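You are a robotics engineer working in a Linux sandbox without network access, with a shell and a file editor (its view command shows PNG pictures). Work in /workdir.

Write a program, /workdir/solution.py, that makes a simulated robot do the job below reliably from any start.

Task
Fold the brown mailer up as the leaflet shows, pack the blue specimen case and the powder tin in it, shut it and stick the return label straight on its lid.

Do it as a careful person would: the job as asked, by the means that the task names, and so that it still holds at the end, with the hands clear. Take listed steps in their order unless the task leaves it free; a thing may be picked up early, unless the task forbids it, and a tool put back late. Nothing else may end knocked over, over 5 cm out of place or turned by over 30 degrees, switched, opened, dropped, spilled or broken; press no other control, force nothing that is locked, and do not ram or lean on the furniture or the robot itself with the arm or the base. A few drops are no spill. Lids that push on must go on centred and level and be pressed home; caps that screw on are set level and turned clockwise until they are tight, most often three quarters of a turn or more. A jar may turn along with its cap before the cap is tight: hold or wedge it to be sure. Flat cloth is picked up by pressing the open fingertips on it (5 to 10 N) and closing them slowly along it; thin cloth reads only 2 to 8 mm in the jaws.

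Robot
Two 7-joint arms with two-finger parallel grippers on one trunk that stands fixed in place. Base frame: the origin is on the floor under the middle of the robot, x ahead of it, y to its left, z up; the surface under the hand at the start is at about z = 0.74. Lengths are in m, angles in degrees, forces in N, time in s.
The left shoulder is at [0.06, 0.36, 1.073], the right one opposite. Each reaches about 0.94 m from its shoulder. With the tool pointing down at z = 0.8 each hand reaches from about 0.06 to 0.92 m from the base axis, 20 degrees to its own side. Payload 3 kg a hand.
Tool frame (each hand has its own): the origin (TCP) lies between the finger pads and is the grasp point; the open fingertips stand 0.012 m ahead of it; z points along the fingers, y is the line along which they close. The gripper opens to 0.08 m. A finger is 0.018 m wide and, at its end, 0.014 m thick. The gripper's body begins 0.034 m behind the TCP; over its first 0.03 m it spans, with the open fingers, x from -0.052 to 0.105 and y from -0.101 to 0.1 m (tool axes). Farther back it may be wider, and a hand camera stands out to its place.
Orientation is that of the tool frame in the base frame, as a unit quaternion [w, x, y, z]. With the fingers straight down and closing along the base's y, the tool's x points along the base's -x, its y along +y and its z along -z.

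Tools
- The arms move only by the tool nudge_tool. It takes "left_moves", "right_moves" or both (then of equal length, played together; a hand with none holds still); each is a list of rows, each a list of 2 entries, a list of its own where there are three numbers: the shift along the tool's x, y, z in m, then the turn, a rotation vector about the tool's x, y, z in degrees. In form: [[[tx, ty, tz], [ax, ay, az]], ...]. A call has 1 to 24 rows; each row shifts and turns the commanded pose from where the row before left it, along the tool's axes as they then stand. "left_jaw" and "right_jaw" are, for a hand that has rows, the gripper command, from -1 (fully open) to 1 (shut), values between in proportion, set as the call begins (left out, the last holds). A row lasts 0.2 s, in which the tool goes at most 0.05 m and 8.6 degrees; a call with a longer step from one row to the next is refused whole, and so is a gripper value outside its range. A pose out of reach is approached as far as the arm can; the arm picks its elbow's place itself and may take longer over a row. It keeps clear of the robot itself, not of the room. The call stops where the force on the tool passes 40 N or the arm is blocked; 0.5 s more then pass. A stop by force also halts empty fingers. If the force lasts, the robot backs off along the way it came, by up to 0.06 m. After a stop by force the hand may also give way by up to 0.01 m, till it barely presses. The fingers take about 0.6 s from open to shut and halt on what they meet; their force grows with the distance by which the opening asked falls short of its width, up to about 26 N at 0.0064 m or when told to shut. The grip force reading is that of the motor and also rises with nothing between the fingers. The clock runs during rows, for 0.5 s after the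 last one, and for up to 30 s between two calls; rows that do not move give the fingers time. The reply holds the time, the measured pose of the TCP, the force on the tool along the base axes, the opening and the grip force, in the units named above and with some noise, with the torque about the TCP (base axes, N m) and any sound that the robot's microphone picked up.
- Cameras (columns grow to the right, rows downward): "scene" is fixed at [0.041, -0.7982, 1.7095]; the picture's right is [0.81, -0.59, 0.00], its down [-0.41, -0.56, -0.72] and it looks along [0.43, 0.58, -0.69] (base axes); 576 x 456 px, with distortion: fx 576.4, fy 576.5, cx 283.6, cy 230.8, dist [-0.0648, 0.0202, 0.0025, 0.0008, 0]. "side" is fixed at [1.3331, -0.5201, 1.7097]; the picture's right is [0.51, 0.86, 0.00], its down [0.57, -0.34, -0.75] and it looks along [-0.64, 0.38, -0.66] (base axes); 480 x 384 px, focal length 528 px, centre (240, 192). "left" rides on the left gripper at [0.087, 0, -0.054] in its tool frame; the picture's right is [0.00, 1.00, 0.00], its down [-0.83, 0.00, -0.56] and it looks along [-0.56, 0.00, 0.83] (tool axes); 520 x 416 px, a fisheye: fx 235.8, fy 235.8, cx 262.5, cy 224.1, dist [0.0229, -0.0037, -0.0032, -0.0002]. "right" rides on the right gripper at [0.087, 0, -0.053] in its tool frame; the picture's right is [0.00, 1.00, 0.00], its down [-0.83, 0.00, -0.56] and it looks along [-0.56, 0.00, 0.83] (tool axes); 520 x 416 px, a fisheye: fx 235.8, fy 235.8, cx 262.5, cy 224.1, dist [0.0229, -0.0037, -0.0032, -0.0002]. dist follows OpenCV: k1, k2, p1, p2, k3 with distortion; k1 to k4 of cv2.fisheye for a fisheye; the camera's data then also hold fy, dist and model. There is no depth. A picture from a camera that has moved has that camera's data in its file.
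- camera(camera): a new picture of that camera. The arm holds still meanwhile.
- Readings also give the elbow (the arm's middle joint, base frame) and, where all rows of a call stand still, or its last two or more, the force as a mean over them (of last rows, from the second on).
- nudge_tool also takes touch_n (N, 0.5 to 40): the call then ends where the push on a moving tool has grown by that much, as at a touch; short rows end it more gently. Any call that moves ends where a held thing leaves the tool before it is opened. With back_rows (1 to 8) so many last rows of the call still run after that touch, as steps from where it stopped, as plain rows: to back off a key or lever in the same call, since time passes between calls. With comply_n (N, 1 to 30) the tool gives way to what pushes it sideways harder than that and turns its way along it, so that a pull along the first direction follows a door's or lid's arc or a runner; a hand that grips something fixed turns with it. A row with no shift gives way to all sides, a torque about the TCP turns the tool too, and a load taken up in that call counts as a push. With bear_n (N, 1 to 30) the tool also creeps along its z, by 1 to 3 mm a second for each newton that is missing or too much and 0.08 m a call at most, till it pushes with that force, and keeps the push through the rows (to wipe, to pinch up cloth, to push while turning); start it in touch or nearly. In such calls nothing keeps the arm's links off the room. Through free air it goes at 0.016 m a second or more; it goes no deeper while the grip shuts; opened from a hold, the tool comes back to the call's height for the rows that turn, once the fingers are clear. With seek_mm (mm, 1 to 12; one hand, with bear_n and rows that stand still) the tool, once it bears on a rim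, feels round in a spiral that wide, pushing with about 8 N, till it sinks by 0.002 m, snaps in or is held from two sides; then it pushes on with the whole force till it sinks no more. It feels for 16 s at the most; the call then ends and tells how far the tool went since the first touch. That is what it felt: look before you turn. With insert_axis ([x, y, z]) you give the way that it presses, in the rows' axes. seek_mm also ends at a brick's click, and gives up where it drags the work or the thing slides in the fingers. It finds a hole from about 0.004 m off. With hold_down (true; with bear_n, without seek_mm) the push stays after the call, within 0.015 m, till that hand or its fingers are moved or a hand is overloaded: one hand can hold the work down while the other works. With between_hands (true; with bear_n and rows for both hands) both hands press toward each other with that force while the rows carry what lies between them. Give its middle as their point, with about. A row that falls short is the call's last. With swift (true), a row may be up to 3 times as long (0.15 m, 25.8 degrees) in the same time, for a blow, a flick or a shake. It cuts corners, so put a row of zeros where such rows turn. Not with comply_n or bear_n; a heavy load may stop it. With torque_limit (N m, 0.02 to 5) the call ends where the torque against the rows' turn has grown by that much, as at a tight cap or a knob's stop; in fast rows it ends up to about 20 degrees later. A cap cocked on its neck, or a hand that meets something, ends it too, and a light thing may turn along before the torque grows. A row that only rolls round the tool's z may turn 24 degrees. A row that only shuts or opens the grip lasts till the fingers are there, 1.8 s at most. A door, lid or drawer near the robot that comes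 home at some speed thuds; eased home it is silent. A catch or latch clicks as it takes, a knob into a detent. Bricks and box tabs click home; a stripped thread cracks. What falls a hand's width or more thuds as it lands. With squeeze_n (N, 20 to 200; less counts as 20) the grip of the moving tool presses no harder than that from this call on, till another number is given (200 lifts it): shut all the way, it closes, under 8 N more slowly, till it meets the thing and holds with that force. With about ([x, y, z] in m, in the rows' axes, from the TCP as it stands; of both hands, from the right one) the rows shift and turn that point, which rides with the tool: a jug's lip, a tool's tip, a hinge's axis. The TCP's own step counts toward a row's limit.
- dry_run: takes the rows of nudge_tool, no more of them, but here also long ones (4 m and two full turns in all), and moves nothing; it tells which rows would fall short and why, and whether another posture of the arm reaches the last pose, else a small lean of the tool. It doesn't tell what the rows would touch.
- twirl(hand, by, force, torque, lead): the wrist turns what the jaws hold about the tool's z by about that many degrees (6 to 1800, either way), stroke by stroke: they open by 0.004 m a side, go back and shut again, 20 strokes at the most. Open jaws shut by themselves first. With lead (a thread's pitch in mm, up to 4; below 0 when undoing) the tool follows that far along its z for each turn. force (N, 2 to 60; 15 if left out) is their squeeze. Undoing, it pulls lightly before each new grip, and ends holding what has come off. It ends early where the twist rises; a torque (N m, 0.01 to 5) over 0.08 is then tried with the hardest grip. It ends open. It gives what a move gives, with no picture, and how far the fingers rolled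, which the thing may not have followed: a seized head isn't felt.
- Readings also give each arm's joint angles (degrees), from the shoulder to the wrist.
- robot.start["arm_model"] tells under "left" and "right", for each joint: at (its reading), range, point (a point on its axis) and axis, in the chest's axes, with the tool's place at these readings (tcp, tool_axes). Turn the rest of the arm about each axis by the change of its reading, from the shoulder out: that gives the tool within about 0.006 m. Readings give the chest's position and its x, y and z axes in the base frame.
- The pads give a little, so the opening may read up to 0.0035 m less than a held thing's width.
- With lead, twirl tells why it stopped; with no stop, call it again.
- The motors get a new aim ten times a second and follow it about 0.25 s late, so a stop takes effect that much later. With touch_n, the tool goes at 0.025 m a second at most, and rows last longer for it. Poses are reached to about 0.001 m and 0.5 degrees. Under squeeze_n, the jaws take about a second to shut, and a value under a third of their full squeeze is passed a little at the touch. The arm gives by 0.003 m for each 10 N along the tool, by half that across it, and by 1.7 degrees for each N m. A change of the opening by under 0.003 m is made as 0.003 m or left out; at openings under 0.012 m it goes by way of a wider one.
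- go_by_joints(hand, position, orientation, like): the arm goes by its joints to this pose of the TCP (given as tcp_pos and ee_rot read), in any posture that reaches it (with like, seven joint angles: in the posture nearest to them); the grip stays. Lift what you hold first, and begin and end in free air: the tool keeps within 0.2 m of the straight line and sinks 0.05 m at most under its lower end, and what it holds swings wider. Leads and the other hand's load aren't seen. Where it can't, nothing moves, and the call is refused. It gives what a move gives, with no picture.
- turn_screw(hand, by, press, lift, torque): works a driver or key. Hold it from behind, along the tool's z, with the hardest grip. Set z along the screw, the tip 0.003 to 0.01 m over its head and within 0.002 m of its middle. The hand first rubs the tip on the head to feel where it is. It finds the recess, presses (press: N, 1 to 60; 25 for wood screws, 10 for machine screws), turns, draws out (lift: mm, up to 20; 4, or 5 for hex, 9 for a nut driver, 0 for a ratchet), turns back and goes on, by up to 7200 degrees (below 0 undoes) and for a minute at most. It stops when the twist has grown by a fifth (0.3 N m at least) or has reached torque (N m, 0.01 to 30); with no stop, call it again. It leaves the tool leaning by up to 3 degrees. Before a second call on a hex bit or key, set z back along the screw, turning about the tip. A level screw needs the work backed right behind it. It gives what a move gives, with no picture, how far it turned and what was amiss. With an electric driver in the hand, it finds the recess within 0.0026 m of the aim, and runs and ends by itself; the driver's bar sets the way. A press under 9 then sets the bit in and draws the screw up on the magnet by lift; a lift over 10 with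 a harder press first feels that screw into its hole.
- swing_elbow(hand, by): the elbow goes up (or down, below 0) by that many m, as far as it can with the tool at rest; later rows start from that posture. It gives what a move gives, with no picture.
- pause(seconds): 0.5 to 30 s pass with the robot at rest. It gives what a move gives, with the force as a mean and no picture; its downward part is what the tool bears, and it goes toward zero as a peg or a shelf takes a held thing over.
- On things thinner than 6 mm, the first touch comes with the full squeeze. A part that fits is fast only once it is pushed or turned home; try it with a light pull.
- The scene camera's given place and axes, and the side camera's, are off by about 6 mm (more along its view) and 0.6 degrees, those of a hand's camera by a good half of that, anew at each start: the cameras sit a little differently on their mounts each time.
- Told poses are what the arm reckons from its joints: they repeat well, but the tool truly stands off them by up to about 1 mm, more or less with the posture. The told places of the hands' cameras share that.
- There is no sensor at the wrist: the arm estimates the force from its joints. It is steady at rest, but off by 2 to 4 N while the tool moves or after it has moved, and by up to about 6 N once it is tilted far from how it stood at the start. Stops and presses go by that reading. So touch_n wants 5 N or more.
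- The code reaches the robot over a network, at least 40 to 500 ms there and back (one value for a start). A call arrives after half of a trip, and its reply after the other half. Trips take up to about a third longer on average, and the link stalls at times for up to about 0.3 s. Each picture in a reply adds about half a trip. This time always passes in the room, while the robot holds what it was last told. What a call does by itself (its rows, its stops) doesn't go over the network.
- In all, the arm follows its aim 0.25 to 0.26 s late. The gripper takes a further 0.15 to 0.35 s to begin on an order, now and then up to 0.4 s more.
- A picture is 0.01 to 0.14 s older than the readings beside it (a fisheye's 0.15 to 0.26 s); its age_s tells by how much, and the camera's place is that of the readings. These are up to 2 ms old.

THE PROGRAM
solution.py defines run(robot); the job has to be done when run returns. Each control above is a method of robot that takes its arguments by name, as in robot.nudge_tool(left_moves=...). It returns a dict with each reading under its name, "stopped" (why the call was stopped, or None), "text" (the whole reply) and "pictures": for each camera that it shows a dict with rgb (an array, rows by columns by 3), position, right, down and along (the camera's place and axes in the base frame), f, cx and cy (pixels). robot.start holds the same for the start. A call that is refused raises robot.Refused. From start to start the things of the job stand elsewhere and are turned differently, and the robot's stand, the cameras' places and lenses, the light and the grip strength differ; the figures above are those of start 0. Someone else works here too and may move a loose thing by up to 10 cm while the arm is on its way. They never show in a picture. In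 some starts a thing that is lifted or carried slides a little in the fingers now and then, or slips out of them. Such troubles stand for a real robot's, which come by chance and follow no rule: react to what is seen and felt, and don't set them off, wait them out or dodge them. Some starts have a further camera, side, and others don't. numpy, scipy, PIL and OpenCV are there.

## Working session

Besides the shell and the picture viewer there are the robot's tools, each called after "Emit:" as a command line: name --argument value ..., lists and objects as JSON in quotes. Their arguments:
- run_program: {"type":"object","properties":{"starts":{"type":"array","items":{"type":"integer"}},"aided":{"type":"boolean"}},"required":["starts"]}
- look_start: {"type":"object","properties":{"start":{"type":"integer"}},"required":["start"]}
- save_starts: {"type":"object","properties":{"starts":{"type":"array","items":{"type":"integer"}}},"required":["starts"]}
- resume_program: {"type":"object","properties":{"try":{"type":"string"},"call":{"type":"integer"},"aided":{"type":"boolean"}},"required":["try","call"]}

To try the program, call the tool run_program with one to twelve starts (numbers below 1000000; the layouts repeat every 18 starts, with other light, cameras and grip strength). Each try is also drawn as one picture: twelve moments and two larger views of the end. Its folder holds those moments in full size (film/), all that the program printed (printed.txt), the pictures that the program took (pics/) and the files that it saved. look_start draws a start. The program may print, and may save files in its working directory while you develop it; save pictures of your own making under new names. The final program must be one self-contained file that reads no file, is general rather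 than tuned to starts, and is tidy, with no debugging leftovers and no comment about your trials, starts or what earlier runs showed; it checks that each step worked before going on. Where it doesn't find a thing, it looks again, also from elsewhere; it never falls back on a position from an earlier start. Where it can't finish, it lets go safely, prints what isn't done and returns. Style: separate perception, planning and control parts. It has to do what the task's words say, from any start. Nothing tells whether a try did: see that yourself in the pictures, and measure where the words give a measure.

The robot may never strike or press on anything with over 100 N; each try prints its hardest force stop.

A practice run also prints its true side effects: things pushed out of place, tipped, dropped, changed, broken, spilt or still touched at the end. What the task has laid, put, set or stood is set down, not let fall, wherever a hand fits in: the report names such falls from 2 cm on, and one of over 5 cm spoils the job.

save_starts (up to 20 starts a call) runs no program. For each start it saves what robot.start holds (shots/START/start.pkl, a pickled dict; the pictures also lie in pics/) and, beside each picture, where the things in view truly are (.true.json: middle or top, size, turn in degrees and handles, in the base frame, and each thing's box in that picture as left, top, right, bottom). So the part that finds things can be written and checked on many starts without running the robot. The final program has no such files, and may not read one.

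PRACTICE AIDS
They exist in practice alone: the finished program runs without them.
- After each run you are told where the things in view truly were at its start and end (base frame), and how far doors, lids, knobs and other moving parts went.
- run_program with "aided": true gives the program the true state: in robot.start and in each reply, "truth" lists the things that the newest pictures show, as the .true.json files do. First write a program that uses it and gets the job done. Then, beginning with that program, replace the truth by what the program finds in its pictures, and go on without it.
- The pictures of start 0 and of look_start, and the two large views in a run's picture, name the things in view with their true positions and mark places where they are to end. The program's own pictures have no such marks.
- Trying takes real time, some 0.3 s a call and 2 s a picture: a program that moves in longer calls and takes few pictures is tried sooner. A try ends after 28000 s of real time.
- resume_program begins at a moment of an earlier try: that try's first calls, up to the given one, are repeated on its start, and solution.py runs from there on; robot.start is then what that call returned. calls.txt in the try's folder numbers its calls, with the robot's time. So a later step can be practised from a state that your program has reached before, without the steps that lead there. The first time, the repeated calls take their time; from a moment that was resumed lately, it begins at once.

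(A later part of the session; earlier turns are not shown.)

```bash
cd /workdir; ls; ls dev; wc -l dev/p_*.py dev_old9/p_*.py; cat b.sh
```

```text
__pycache__
b.sh
dev
dev_old5
dev_old7
dev_old9
lg.sh
lt.sh
pics
runs
shots
solution.py
st
start0
v
aid.py
c1.py
c2.py
ctl0.py
e1.py
e2.py
e3.py
e4.py
e5.py
e6.py
e7.py
e8.py
exp.py
fk2.py
geo.py
k1.py
k10.py
k11.py
k12.py
k2.py
k3.py
k4.py
k5.py
k6.py
k7.py
k8.py
k9.py
kin.py
ks.py
lb.py
lt.py
mont.py
mv.py
p_ctl.py
p_geo.py
p_job.py
p_plan.py
p_see.py
pv.py
rf.py
sim.py
sph.py
t1.py
t2.py
t3.py
t4.py
t5.py
t6.py
x0.py
   219 dev/p_ctl.py
   131 dev/p_geo.py
   439 dev/p_job.py
   150 dev/p_plan.py
   282 dev/p_see.py
   195 dev_old9/p_ctl.py
   130 dev_old9/p_geo.py
   439 dev_old9/p_job.py
   250 dev_old9/p_see.py
  2235 total
#!/bin/bash
# b.sh 'a:b;step' [RUN STEP] : aided build; with RUN STEP the job state after that step of that run is restored (prints the call to resume from)
cd /workdir
D=None
if [ -n "$2" ]; then D=$(grep "^$3 " runs/$2*/states.txt | tail -1 | cut -d' ' -f2-); echo "$D" | grep -o "'n': [0-9]*"; fi
(cat dev/p_geo.py dev/p_see.py dev/p_ctl.py dev/p_job.py dev/aid.py dev/exp.py; cat <<EOT


def run(robot):
    j=Job(robot); D=$D
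    if D: _undump(j,D)
    try:
        for i,s in _steps("""$1"""):
            print('==',i,s)
            if '=' in s and '(' not in s.split('=')[0]: exec(s)
            else: eval('j.'+s+('' if '(' in s else '()'))
            open('states.txt','a').write('%d %s\n'%(i,_dump(j)))
    except Exception as e:
        import traceback; print(traceback.format_exc()[-700:] if not isinstance(e,Trouble) else '')
        j.mark('trouble'); print('TROUBLE',e,j.rig.last['left_joint angles'],j.rig.last['right_joint angles']); _b.print('TROUBLE',i,s,str(e)[:100])
EOT
) > solution.py
```

```bash
cd /workdir; cat dev/p_geo.py dev/p_plan.py
```

```text
"""Folds the mailer, packs the case and the tin in it, shuts it and sticks the label on its lid."""
import math
import re

import cv2
import numpy as np
from scipy import ndimage, optimize
from scipy.spatial.transform import Rotation

# Geometry. Places on the table are in mm, angles in degrees.

TABLE = 0.74
LEFT, RIGHT = 1, -1
SIDES = {LEFT: 'left', RIGHT: 'right'}
TIP = 12.2
DOWN = np.array([[-1., 0, 0], [0, 1, 0], [0, 0, -1]])


class Trouble(Exception):
    """A step did not work."""


def sin(degrees):
    return math.sin(math.radians(degrees))


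def cos(degrees):
    return math.cos(math.radians(degrees))


def turn(axis, degrees):
    c, s = cos(degrees), sin(degrees)
    return np.array({'x': [[1, 0, 0], [0, c, -s], [0, s, c]],
                     'y': [[c, 0, s], [0, 1, 0], [-s, 0, c]],
                     'z': [[c, -s, 0], [s, c, 0], [0, 0, 1]]}[axis])


def sweep(first, last, step=8.0):
    return np.linspace(first, last, int(abs(last - first) / step) + 2)


def attitude(lean_u=0.0, lean_v=0.0, yaw=0.0):
    """Tool axes with the wrist leaning toward +u and +v; at yaw 0 the camera is on the -u side."""
    return turn('y', lean_u) @ turn('x', -lean_v) @ turn('z', yaw) @ DOWN


class Frame:
    """A frame over the table: u ahead, v to the left, z up; `slope` tips u downward."""

    def __init__(self, x, y, yaw=0.0, z=0.0, slope=0.0):
        self.x, self.y, self.yaw = x, y, yaw
        self.origin = np.array([x, y, z]) / 1000 + (0, 0, TABLE)
        self.axes = turn('z', yaw) @ turn('y', slope)

    def points(self, local):
        return self.origin + np.asarray(local) @ self.axes.T / 1000

    def point(self, u, v, z=0.0):
        return self.points((u, v, z))

    def local(self, point):
        return (np.asarray(point) - self.origin) @ self.axes * 1000

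    def moved(self, u, v, yaw=0.0):
        x, y, _ = ROOM.local(self.point(u, v))
        return Frame(x, y, self.yaw + yaw)

    def pose(self, u, v, z, axes=DOWN, at=(0, 0, TIP)):
        """The tool pose that puts the tool's point `at` on (u, v, z)."""
        axes = self.axes @ axes
        return self.point(u, v, z) - axes @ np.array(at) / 1000, axes


ROOM = Frame(0, 0)

# The mailer's frame lies under the middle of its base, with u toward the lid of the flat blank.
HALF, WALL, SIDE, EAR_V, WING_V, LID = 51.5, 62.8, 88.3, 85.0, 76.8, 100.0
MID = 1.5
TOP = WALL + MID
STRADDLE = 44


def rectangle(u0, u1, v0, v1):
    return [(u0, v0), (u1, v0), (u1, v1), (u0, v1)]


# name: (outline of the top, its height, the turns it may lie at)
THINGS = {'case': (rectangle(-38, 38, -24, 24), 18, range(-180, 0, 4)),
          'tin': ([(24 * cos(a), 24 * sin(a)) for a in range(0, 360, 15)], 18, [0]),
          'label': (rectangle(-40, 40, -30, 30), 75.5, range(-60, 61, 4))}


def mailer_panels():
    """name: (parent, hinge axis, hinge place, sense of folding, outline in the flat blank)"""
    back, top = HALF + WALL, HALF + WALL + LID
    ear = np.array([(55.5, EAR_V), (113.5, EAR_V), (111.5, 108), (99, 132), (60, 132), (55.5, 128)])
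    wing = np.array([(118, WING_V), (120, 88), (126, 100), (136, 112), (149, 123), (161, 131), (191, 131), (208, WING_V)])
    panels = {'base': (None, 'x', 0, 0, rectangle(-HALF, HALF, -SIDE, SIDE)),
              'front wall': ('base', 'y', -HALF, 1, rectangle(-back, -HALF, -EAR_V, EAR_V)),
              'back wall': ('base', 'y', HALF, -1, rectangle(HALF, back, -EAR_V, EAR_V)),
              'lid': ('back wall', 'y', back, -1, rectangle(back, top, -77.5, 77.5)),
              'flap': ('lid', 'y', top, -1, [(top, -71), (255, -71), (268, -58), (268, 58), (255, 71), (top, 71)])}
    for side, name in SIDES.items():
        inner = np.array([(-49, 158.1), (49, 158.1), (46.5, 219.3), (-46.5, 219.3)])
        for part, parent, hinge, outline in (
                ('front ear', 'front wall', EAR_V, ear * (-1, 1)),
                ('back ear', 'back wall', EAR_V, ear),
                ('wing', 'lid', WING_V, wing),
                ('outer wall', 'base', SIDE, rectangle(-53, 53, SIDE, 151.4)),
                ('wall top', f'{name} outer wall', 151.4, rectangle(-49, 49, 151.4, 158.1)),
                ('inner wall', f'{name} wall top', 158.1, inner)):
            panels[f'{name} {part}'] = (parent, 'x', side * hinge, side, np.array(outline) * (1, side))
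    return panels


PANELS = mailer_panels()
SLABS = {name: np.array([(u, v, z) for u, v in panel[4] for z in (0, 2 * MID)]) for name, panel in PANELS.items()}


def mailer_corners(state):
    """The corners of each panel in the base frame, for a state of x, y, yaw and fold angles."""
    box = Frame(state['x'], state['y'], state['yaw'])
    placed = {None: (box.axes / 1000, box.origin)}
    corners = []
    for name, (parent, axis, place, sense, _) in PANELS.items():
        axes, origin = placed[parent]
        hinge = np.array((0, place, MID) if axis == 'x' else (place, 0, MID))
        folded = axes @ turn(axis, sense * state.get(name, 0))
        placed[name] = folded, origin + (axes - folded) @ hinge
        corners.append(SLABS[name] @ folded.T + placed[name][1])
    return corners


# Planning. These functions only compute poses; a pose is the TCP's place and the tool's axes in the base frame.

def swung(box, pose, u, by):
    """A pose turned about the crease at u; above 0 it goes toward the lid."""
    spin = box.axes @ turn('y', by) @ box.axes.T
    hinge = box.point(u, 0, MID)
    return hinge + spin @ (pose[0] - hinge), spin @ pose[1]


def carried(pose, old, new, count=3):
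    """The way of a pose that rides with a frame from old to new."""
    frames = [Frame(*place) for place in np.linspace((old.x, old.y, old.yaw), (new.x, new.y, new.yaw), count + 1)[1:]]
    return [(frame.points(old.local(pose[0])), frame.axes @ old.axes.T @ pose[1]) for frame in frames]


def home(site, side, axes=None):
    """Where a hand waits beside the mailer."""
    return site.pose(90, 245 * side, 180, attitude(0, 0, -90 * side) if axes is None else axes)


def viewpoint(x, y, z, yaw):
    return Frame(x, y).pose(0, 0, z, attitude(0, 0, yaw), (-15, 0, TIP))


def choose_site(edge, case, tin, label):
    """The place at the table's edge that is midway between the feeder and the things to be packed."""
    y = (label.moved(-16, 60).y + min(case.y - 42, tin.y + 40)) / 2 + 5
    return edge.moved(max(50, 448 - edge.x), y)


def front_wall_overhangs(box, edge, site):
    """Whether a finger fits under the front wall, clear of the table and of the robot."""
    u, v, _ = edge.local(box.point(-88, -55))
    return max(-60, 340 - edge.x) < u < -4 and abs(v + 55 - site.y) < 35 and abs(box.yaw - site.yaw) < 12


def drag_way(held, box, edge, site):
    """Sideways first, then to the edge; it aims beyond that, because the fingertips slip on the blank."""
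    brink = edge.moved(min(62, site.x - edge.x), site.y)
    aside = Frame(box.x, brink.y, box.yaw)
    goal = Frame(brink.x + 0.15 * (brink.x - box.x), brink.y, brink.yaw + 0.35 * (brink.yaw - box.yaw))
    way = carried(held, box, aside, 1)
    return way + carried(way[0], aside, goal, 5)


def overhang_grip(box, u=0, z=0):
    """The grip on the front wall, which lifts it by 35 degrees as the jaws shut."""
    return box.pose(u - HALF - 45 * cos(35), -55, z + MID + 45 * sin(35), attitude(-55, 0, 90), (0, 0, 0))


def flip_way(box, held, first, last):
    """Tips the base over the back crease; past 60 degrees the front wall bends back to keep the hand high."""
    return [swung(box, swung(box, (held[0] + box.axes[:, 0] * 0.005 * min(1, a / 60), held[1]), -HALF, min(0, 60 - a)), HALF, a)
            for a in sweep(first, last, 6)]


def front_push_way(box, first, last):
    """The fingers rise with the front wall's top edge till it is upright, and then lean on its face."""
    places = [(WALL * cos(a), 80 * sin(a) - 30) if a < 90 else (50 * cos(a), MID + 50 * sin(a) - 2 * cos(a))
              for a in sweep(first, last, 6)]
    return [box.pose(-HALF - 2 - out, -30, z, DOWN, (-9, 0, TIP)) for out, z in places]


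def ear_pose(box, side, end, fold, z, radius=38, gap=0):
    """One finger of the open hand on the outer face of the front (end -1) or back (end 1) ear."""
    off = MID + gap
    u = end * (HALF + (4 if end > 0 else 2) - radius * sin(fold) + off * cos(fold))
    v = side * (EAR_V + radius * cos(fold) + off * sin(fold))
    finger = 40 + 12 * np.clip((fold - 70 if end > 0 else 110 - fold) / 40, 0, 1)
    return box.pose(u, v, z, attitude(0, 38 * side, 90 * side), (9, -side * finger, TIP))


def tuck_pose(box, side, fold, z=26, gap=0):
    """One finger on the back ear, with the hand turned so that it can follow it far in under the lid."""
    off = MID + gap
    return box.pose(65 - 38 * sin(fold) + off * cos(fold), side * (EAR_V + 38 * cos(fold) + off * sin(fold)), z,
                    attitude(-10, 0, 0), (9 * np.clip((90 - fold) / 25, -1, 1), -side * 56, TIP))


def lift_pose(box, side, v, z):
    """One finger under the side panel; the camera passes in front of the panel."""
    return box.pose(-36, v * side, z, attitude(0, 45 * side, 90 * side), (9, -side * 47, TIP))


def lift_way(box, side, *places):
    """Through places given as (distance from the side crease, angle over the table)."""
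    return [lift_pose(box, side, SIDE + radius * cos(a) + MID * sin(a), radius * sin(a)) for radius, a in places]


def back_ear_corner(lean):
    """The point on the back ear's top edge that the bracing finger bears on, as the back wall leans back."""
    return np.array([HALF + 60 * sin(lean) - 23 * cos(lean), 0, MID + 60 * cos(lean) + 23 * sin(lean)])


def roll_pose(box, side, v, z, lean, opening):
    """The outer finger's tip at (v, z), with the jaws across the side wall."""
    return box.pose(-12 - max(0, v - 130) / 10, v * side, z, attitude(0, lean * side), (0, side * opening / 2, TIP))


def item_grip(box, name, item):
    """The frame in which a thing is gripped. Near the mailer the hand is turned so that its body stays clear."""
    if name == 'case':
        return item.moved(-9, 0)
    return Frame(item.x, item.y, 0 if box.local(item.origin)[1] > 215 else -90)


def wing_pose(box, side, fold, gap=0):
    """One finger behind a wing of the upright lid."""
    off = MID + gap
    finger = 39 - 14 * np.clip((fold - 75) / 30, 0, 1)
    return box.pose(HALF - 42 * sin(fold) + off * cos(fold), side * (WING_V + 42 * cos(fold) + off * sin(fold)), 120,
                    attitude(0, 72 * side, 90 * side), (0, side * finger, TIP))


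def flap_pose(box, fold, radius=38, gap=0):
    """One finger behind the flap of the upright lid."""
    off = MID + gap
    return box.pose(HALF - radius * sin(fold) + off * cos(fold), 76, TOP + LID + radius * cos(fold) + off * sin(fold),
                    DOWN, (9 * np.clip((90 - fold) / 15, -1, 1), 0, TIP))


def straddle_pose(box, lid, flap, lean, lift=0):
    """One fingertip on the lid and the other on the flap, which holds both at these angles."""
    def along(angle):
        return np.array([-sin(angle), cos(angle)])

    across = STRADDLE * np.array([-cos(lean), sin(lean)])
    crease = (HALF, TOP) + LID * along(lid)
    on_lid, on_flap = crease + MID * along(lid - 90), crease + MID * along(lid + flap - 90)
    back, _ = np.linalg.solve(np.column_stack([along(lid), along(lid + flap)]), across + on_lid - on_flap)
    u, z = on_lid - back * along(lid) + across / 2 + lift * along(-lean)
    return box.pose(u, -10, z, attitude(lean, 0, 90))


def lid_pose(box, lid, lean=0):
    """The hind fingertip on the lid."""
    return box.pose(HALF - 62 * sin(lid) + MID * cos(lid), -10, TOP + 62 * cos(lid) + MID * sin(lid),
                    attitude(lean, 0, 90), (0, -STRADDLE / 2, TIP))


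def label_attitude(label):
    """Tool axes for pinching the label's free end, turned aside so far as the right wrist needs it."""
    bearing = math.degrees(math.atan2(label.y + 360, label.x - 60))
    return attitude(-55, 0, 90) @ turn('y', np.clip(label.yaw - bearing + 24, 0, 42))


def label_pose(frame, axes, u, z):
    return frame.pose(u, 0, z, axes, (-9, 0, TIP))
```

```bash
cd /workdir; cat dev/p_ctl.py
```

```text
# Control

STIFFNESS = 2.4  # N for each mm that a hand is commanded into the work
STILL = [[[0, 0, 0], [0, 0, 0]]]


class Arm:
    """The joints of an arm, as the robot describes them."""

    def __init__(self, start, side):
        self.model = {key: np.array(value, float) for key, value in start['arm_model'][SIDES[side]].items()}
        self.chest = np.array(start['chest position']), np.array(start['chest axes']).T

    def tool_pose(self, joints):
        model = self.model
        origin, axes = self.chest
        spins = Rotation.from_rotvec(model['axis'] * (joints - model['at'])[:, None], degrees=True).as_matrix()
        for point, spin in zip(model['point'], spins):
            origin, axes = origin + axes @ (point - spin @ point), axes @ spin
        return origin + axes @ model['tcp'], axes @ model['tool_axes']

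    def posture(self, pose, twist):
        """Joint angles that reach the pose with the elbow up and the upper arm twisted outward by `twist`."""
        def misses(joints):
            place, axes = self.tool_pose(joints)
            return np.r_[4 * (place - pose[0]), (axes - pose[1]).ravel(), 0.1 * math.radians(joints[2] - twist)]

        low, high = (self.model['range'] + (8, -8)).T
        low[5] = 8
        return min((optimize.least_squares(misses, (0, 10, twist, 120, 0, 60, roll), bounds=(low, high), max_nfev=40)
                    for roll in (-140, -45, 50)), key=lambda fit: fit.cost).x


class Hand:
    """Moves one arm. While it is `loaded`, its commanded pose `aim` lies deeper than the measured one."""

    def __init__(self, rig, side):
        self.rig, self.side = rig, side
        self.name = SIDES[side]
        self.arm = Arm(rig.last, side)
        self.mount = np.zeros(6)
        self.aim, self.loaded = None, False
        self.least_width = 0
        self.taken_from = None

    def reading(self, key):
        return self.rig.last[f'{self.name}_{key}']

    @property
    def pose(self):
        w, x, y, z = self.reading('ee_rot')
        return np.array(self.reading('tcp_pos')), Rotation.from_quat([x, y, z, w]).as_matrix()

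    @property
    def tip(self):
        place, axes = self.pose
        return place + axes[:, 2] * TIP / 1000

    @property
    def width(self):
        return self.reading('gripper_width') * 1000

    @property
    def force(self):
        return np.array(self.reading('ft_force'))

    @property
    def start(self):
        """Where the next rows begin."""
        return self.aim if self.loaded and self.aim else self.pose

    def lean_and_yaw(self, axes):
        """Splits an attitude so that going between two never winds the wrist past its end."""
        lean = Rotation.align_vectors([-axes[:, 2]], [(0, 0, 1)])[0]
        flat = lean.inv().as_matrix() @ axes @ DOWN
        yaw = math.atan2(flat[1, 0], flat[0, 0])
        if self.side == LEFT and yaw > 0.75 * math.pi:
            yaw -= 2 * math.pi
        return np.append(lean.as_rotvec(), yaw)

    def rows(self, way, speed):
        place, axes = self.start
        rows, legs = [], []
        for leg, (goal, goal_axes) in enumerate(way):
            first, last = self.lean_and_yaw(axes), self.lean_and_yaw(goal_axes)
            count = max(1, math.ceil(np.linalg.norm(goal - place) * 5000 / speed))
            while True:
                steps = np.linspace(first, last, count + 1)
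                turns = (Rotation.from_rotvec(steps[:, :3]) * Rotation.from_rotvec(steps[:, 3:] * (0, 0, 1))
                         * Rotation.from_matrix(DOWN))
                spins = (turns[:-1].inv() * turns[1:]).as_rotvec(degrees=True)
                if np.linalg.norm(spins, axis=1).max() < 8.5:
                    break
                count += 1
            shifts = turns[:-1].inv().apply((goal - place) / count)
            rows += np.stack([shifts, spins], axis=1).tolist()
            legs += [leg] * count
            place, axes = goal, goal_axes
        return rows, legs

    def nudge(self, rows, opening=None, **options):
        """Plays the rows and gives why they were stopped, if they were."""
        if opening is not None:
            options[f'{self.name}_jaw'] = 1 - opening / 40
            self.least_width = 0
        return self.rig.call('nudge_tool', **{f'{self.name}_moves': rows}, **options)['stopped']

    def play(self, way, speed, options):
        rows, legs = self.rows(way, speed)
        self.aim = None
        for first in range(0, len(rows), 24):
            stop = self.nudge(rows[first:first + 24], **options)
            if stop and 'touch_n' in options and 'as much as' in stop:
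                return True
            if stop and 'left the tool' in stop:
                row = first + int(re.search(r'row (\d+)', stop)[1]) - 1
                return self.play(way[legs[row]:], speed, options)
            if stop:
                raise Trouble(f'the {self.name} hand was {stop}')
        return False

    def move(self, *way, speed=230, unload=False, **options):
        """Goes through the poses at up to `speed` mm/s; tells whether a touch ended the move."""
        if self.play(way, speed, options):
            return True
        self.loaded = self.loaded and not unload
        if not self.loaded and self.miss(way[-1]) > 6:
            self.play(way[-1:], min(speed, 80), {})
        if self.miss(way[-1]) > (15 if self.loaded else 6):
            raise Trouble(f'the {self.name} hand fell {self.miss(way[-1]):.0f} mm short')
        self.aim = way[-1]
        return False

    def push(self, *way, **options):
        """Moves along the way as far as the work lets it."""
        try:
            self.move(*way, **options)
        except Trouble:
            self.aim = None

    def fly(self, pose, twist=0):
        """Goes through free air by the joints, which gives the arm a known posture."""
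        x, y, z, w = Rotation.from_matrix(pose[1]).as_quat()
        self.aim, self.loaded = None, False
        try:
            self.rig.call('go_by_joints', hand=self.name, position=pose[0].tolist(), orientation=[w, x, y, z],
                          like=self.arm.posture(pose, twist).tolist())
        except Trouble:
            self.move(pose)

    def miss(self, goal):
        return np.linalg.norm(self.pose[0] - goal[0]) * 1000

    def shifted(self, shift):
        place, axes = self.start
        return place + np.array(shift) / 1000, axes

    def backed(self, distance):
        return self.shifted(-distance * self.start[1][:, 2])

    def raised(self, z):
        """The present pose with the TCP at least z mm over the table."""
        return self.shifted((0, 0, max(5, z - (self.start[0][2] - TABLE) * 1000)))

    def view(self):
        self.rig.wait(0.5)
        picture = self.rig.call('camera', camera=self.name)['pictures'][self.name]
        return View(picture, self.pose, self.side, self.mount)

    def jaws(self, opening, **options):
        self.nudge(STILL * 3, opening, **options)

    def grip(self, least, most):
        """Shuts the jaws on something of this thickness; from then on its loss is noticed."""
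        self.jaws(0)
        if not least < self.width < most:
            raise Trouble(f'the {self.name} hand closed to {self.width:.1f} mm, not to {least} to {most} mm')
        self.loaded, self.least_width = True, least

    def bear(self, force, rows=STILL * 10, axis=None):
        """Pushes with that force along the tool, or along an axis of the base frame, while it plays the rows."""
        axis = self.pose[1][:, 2] if axis is None else np.array(axis)
        if not self.nudge(rows, bear_n=force, insert_axis=(axis @ self.pose[1]).tolist()):
            self.aim, self.loaded = (self.pose[0] + axis * force / STIFFNESS / 1000, self.pose[1]), True

    def press(self, force, reach=16):
        """Feels its way down and stays pressing with about that force."""
        if not self.move(self.shifted((0, 0, -reach)), speed=15, touch_n=6):
            raise Trouble(f'the {self.name} hand felt nothing under it')
        self.loaded = True
        self.move(self.shifted((0, 0, (4 - force) / STIFFNESS)), speed=20)


class Rig:
    """The robot with its two hands and its latest readings."""

    def __init__(self, robot):
        self.robot = robot
        self.last = dict(robot.start)
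        self.hand = {side: Hand(self, side) for side in SIDES}

    def call(self, tool, **arguments):
        try:
            reply = getattr(self.robot, tool)(**arguments)
        except self.robot.Refused as refusal:
            raise Trouble(f'{tool} was refused: {refusal}') from refusal
        self.last.update(reply)
        for hand in self.hand.values():
            if reply['stopped']:
                hand.aim = None
            if hand.least_width and hand.width < hand.least_width:
                hand.aim, hand.least_width, hand.taken_from = None, 0, None
                raise Trouble(f'the {hand.name} hand lost what it held')
        return reply

    def wait(self, seconds):
        self.call('pause', seconds=seconds)
```

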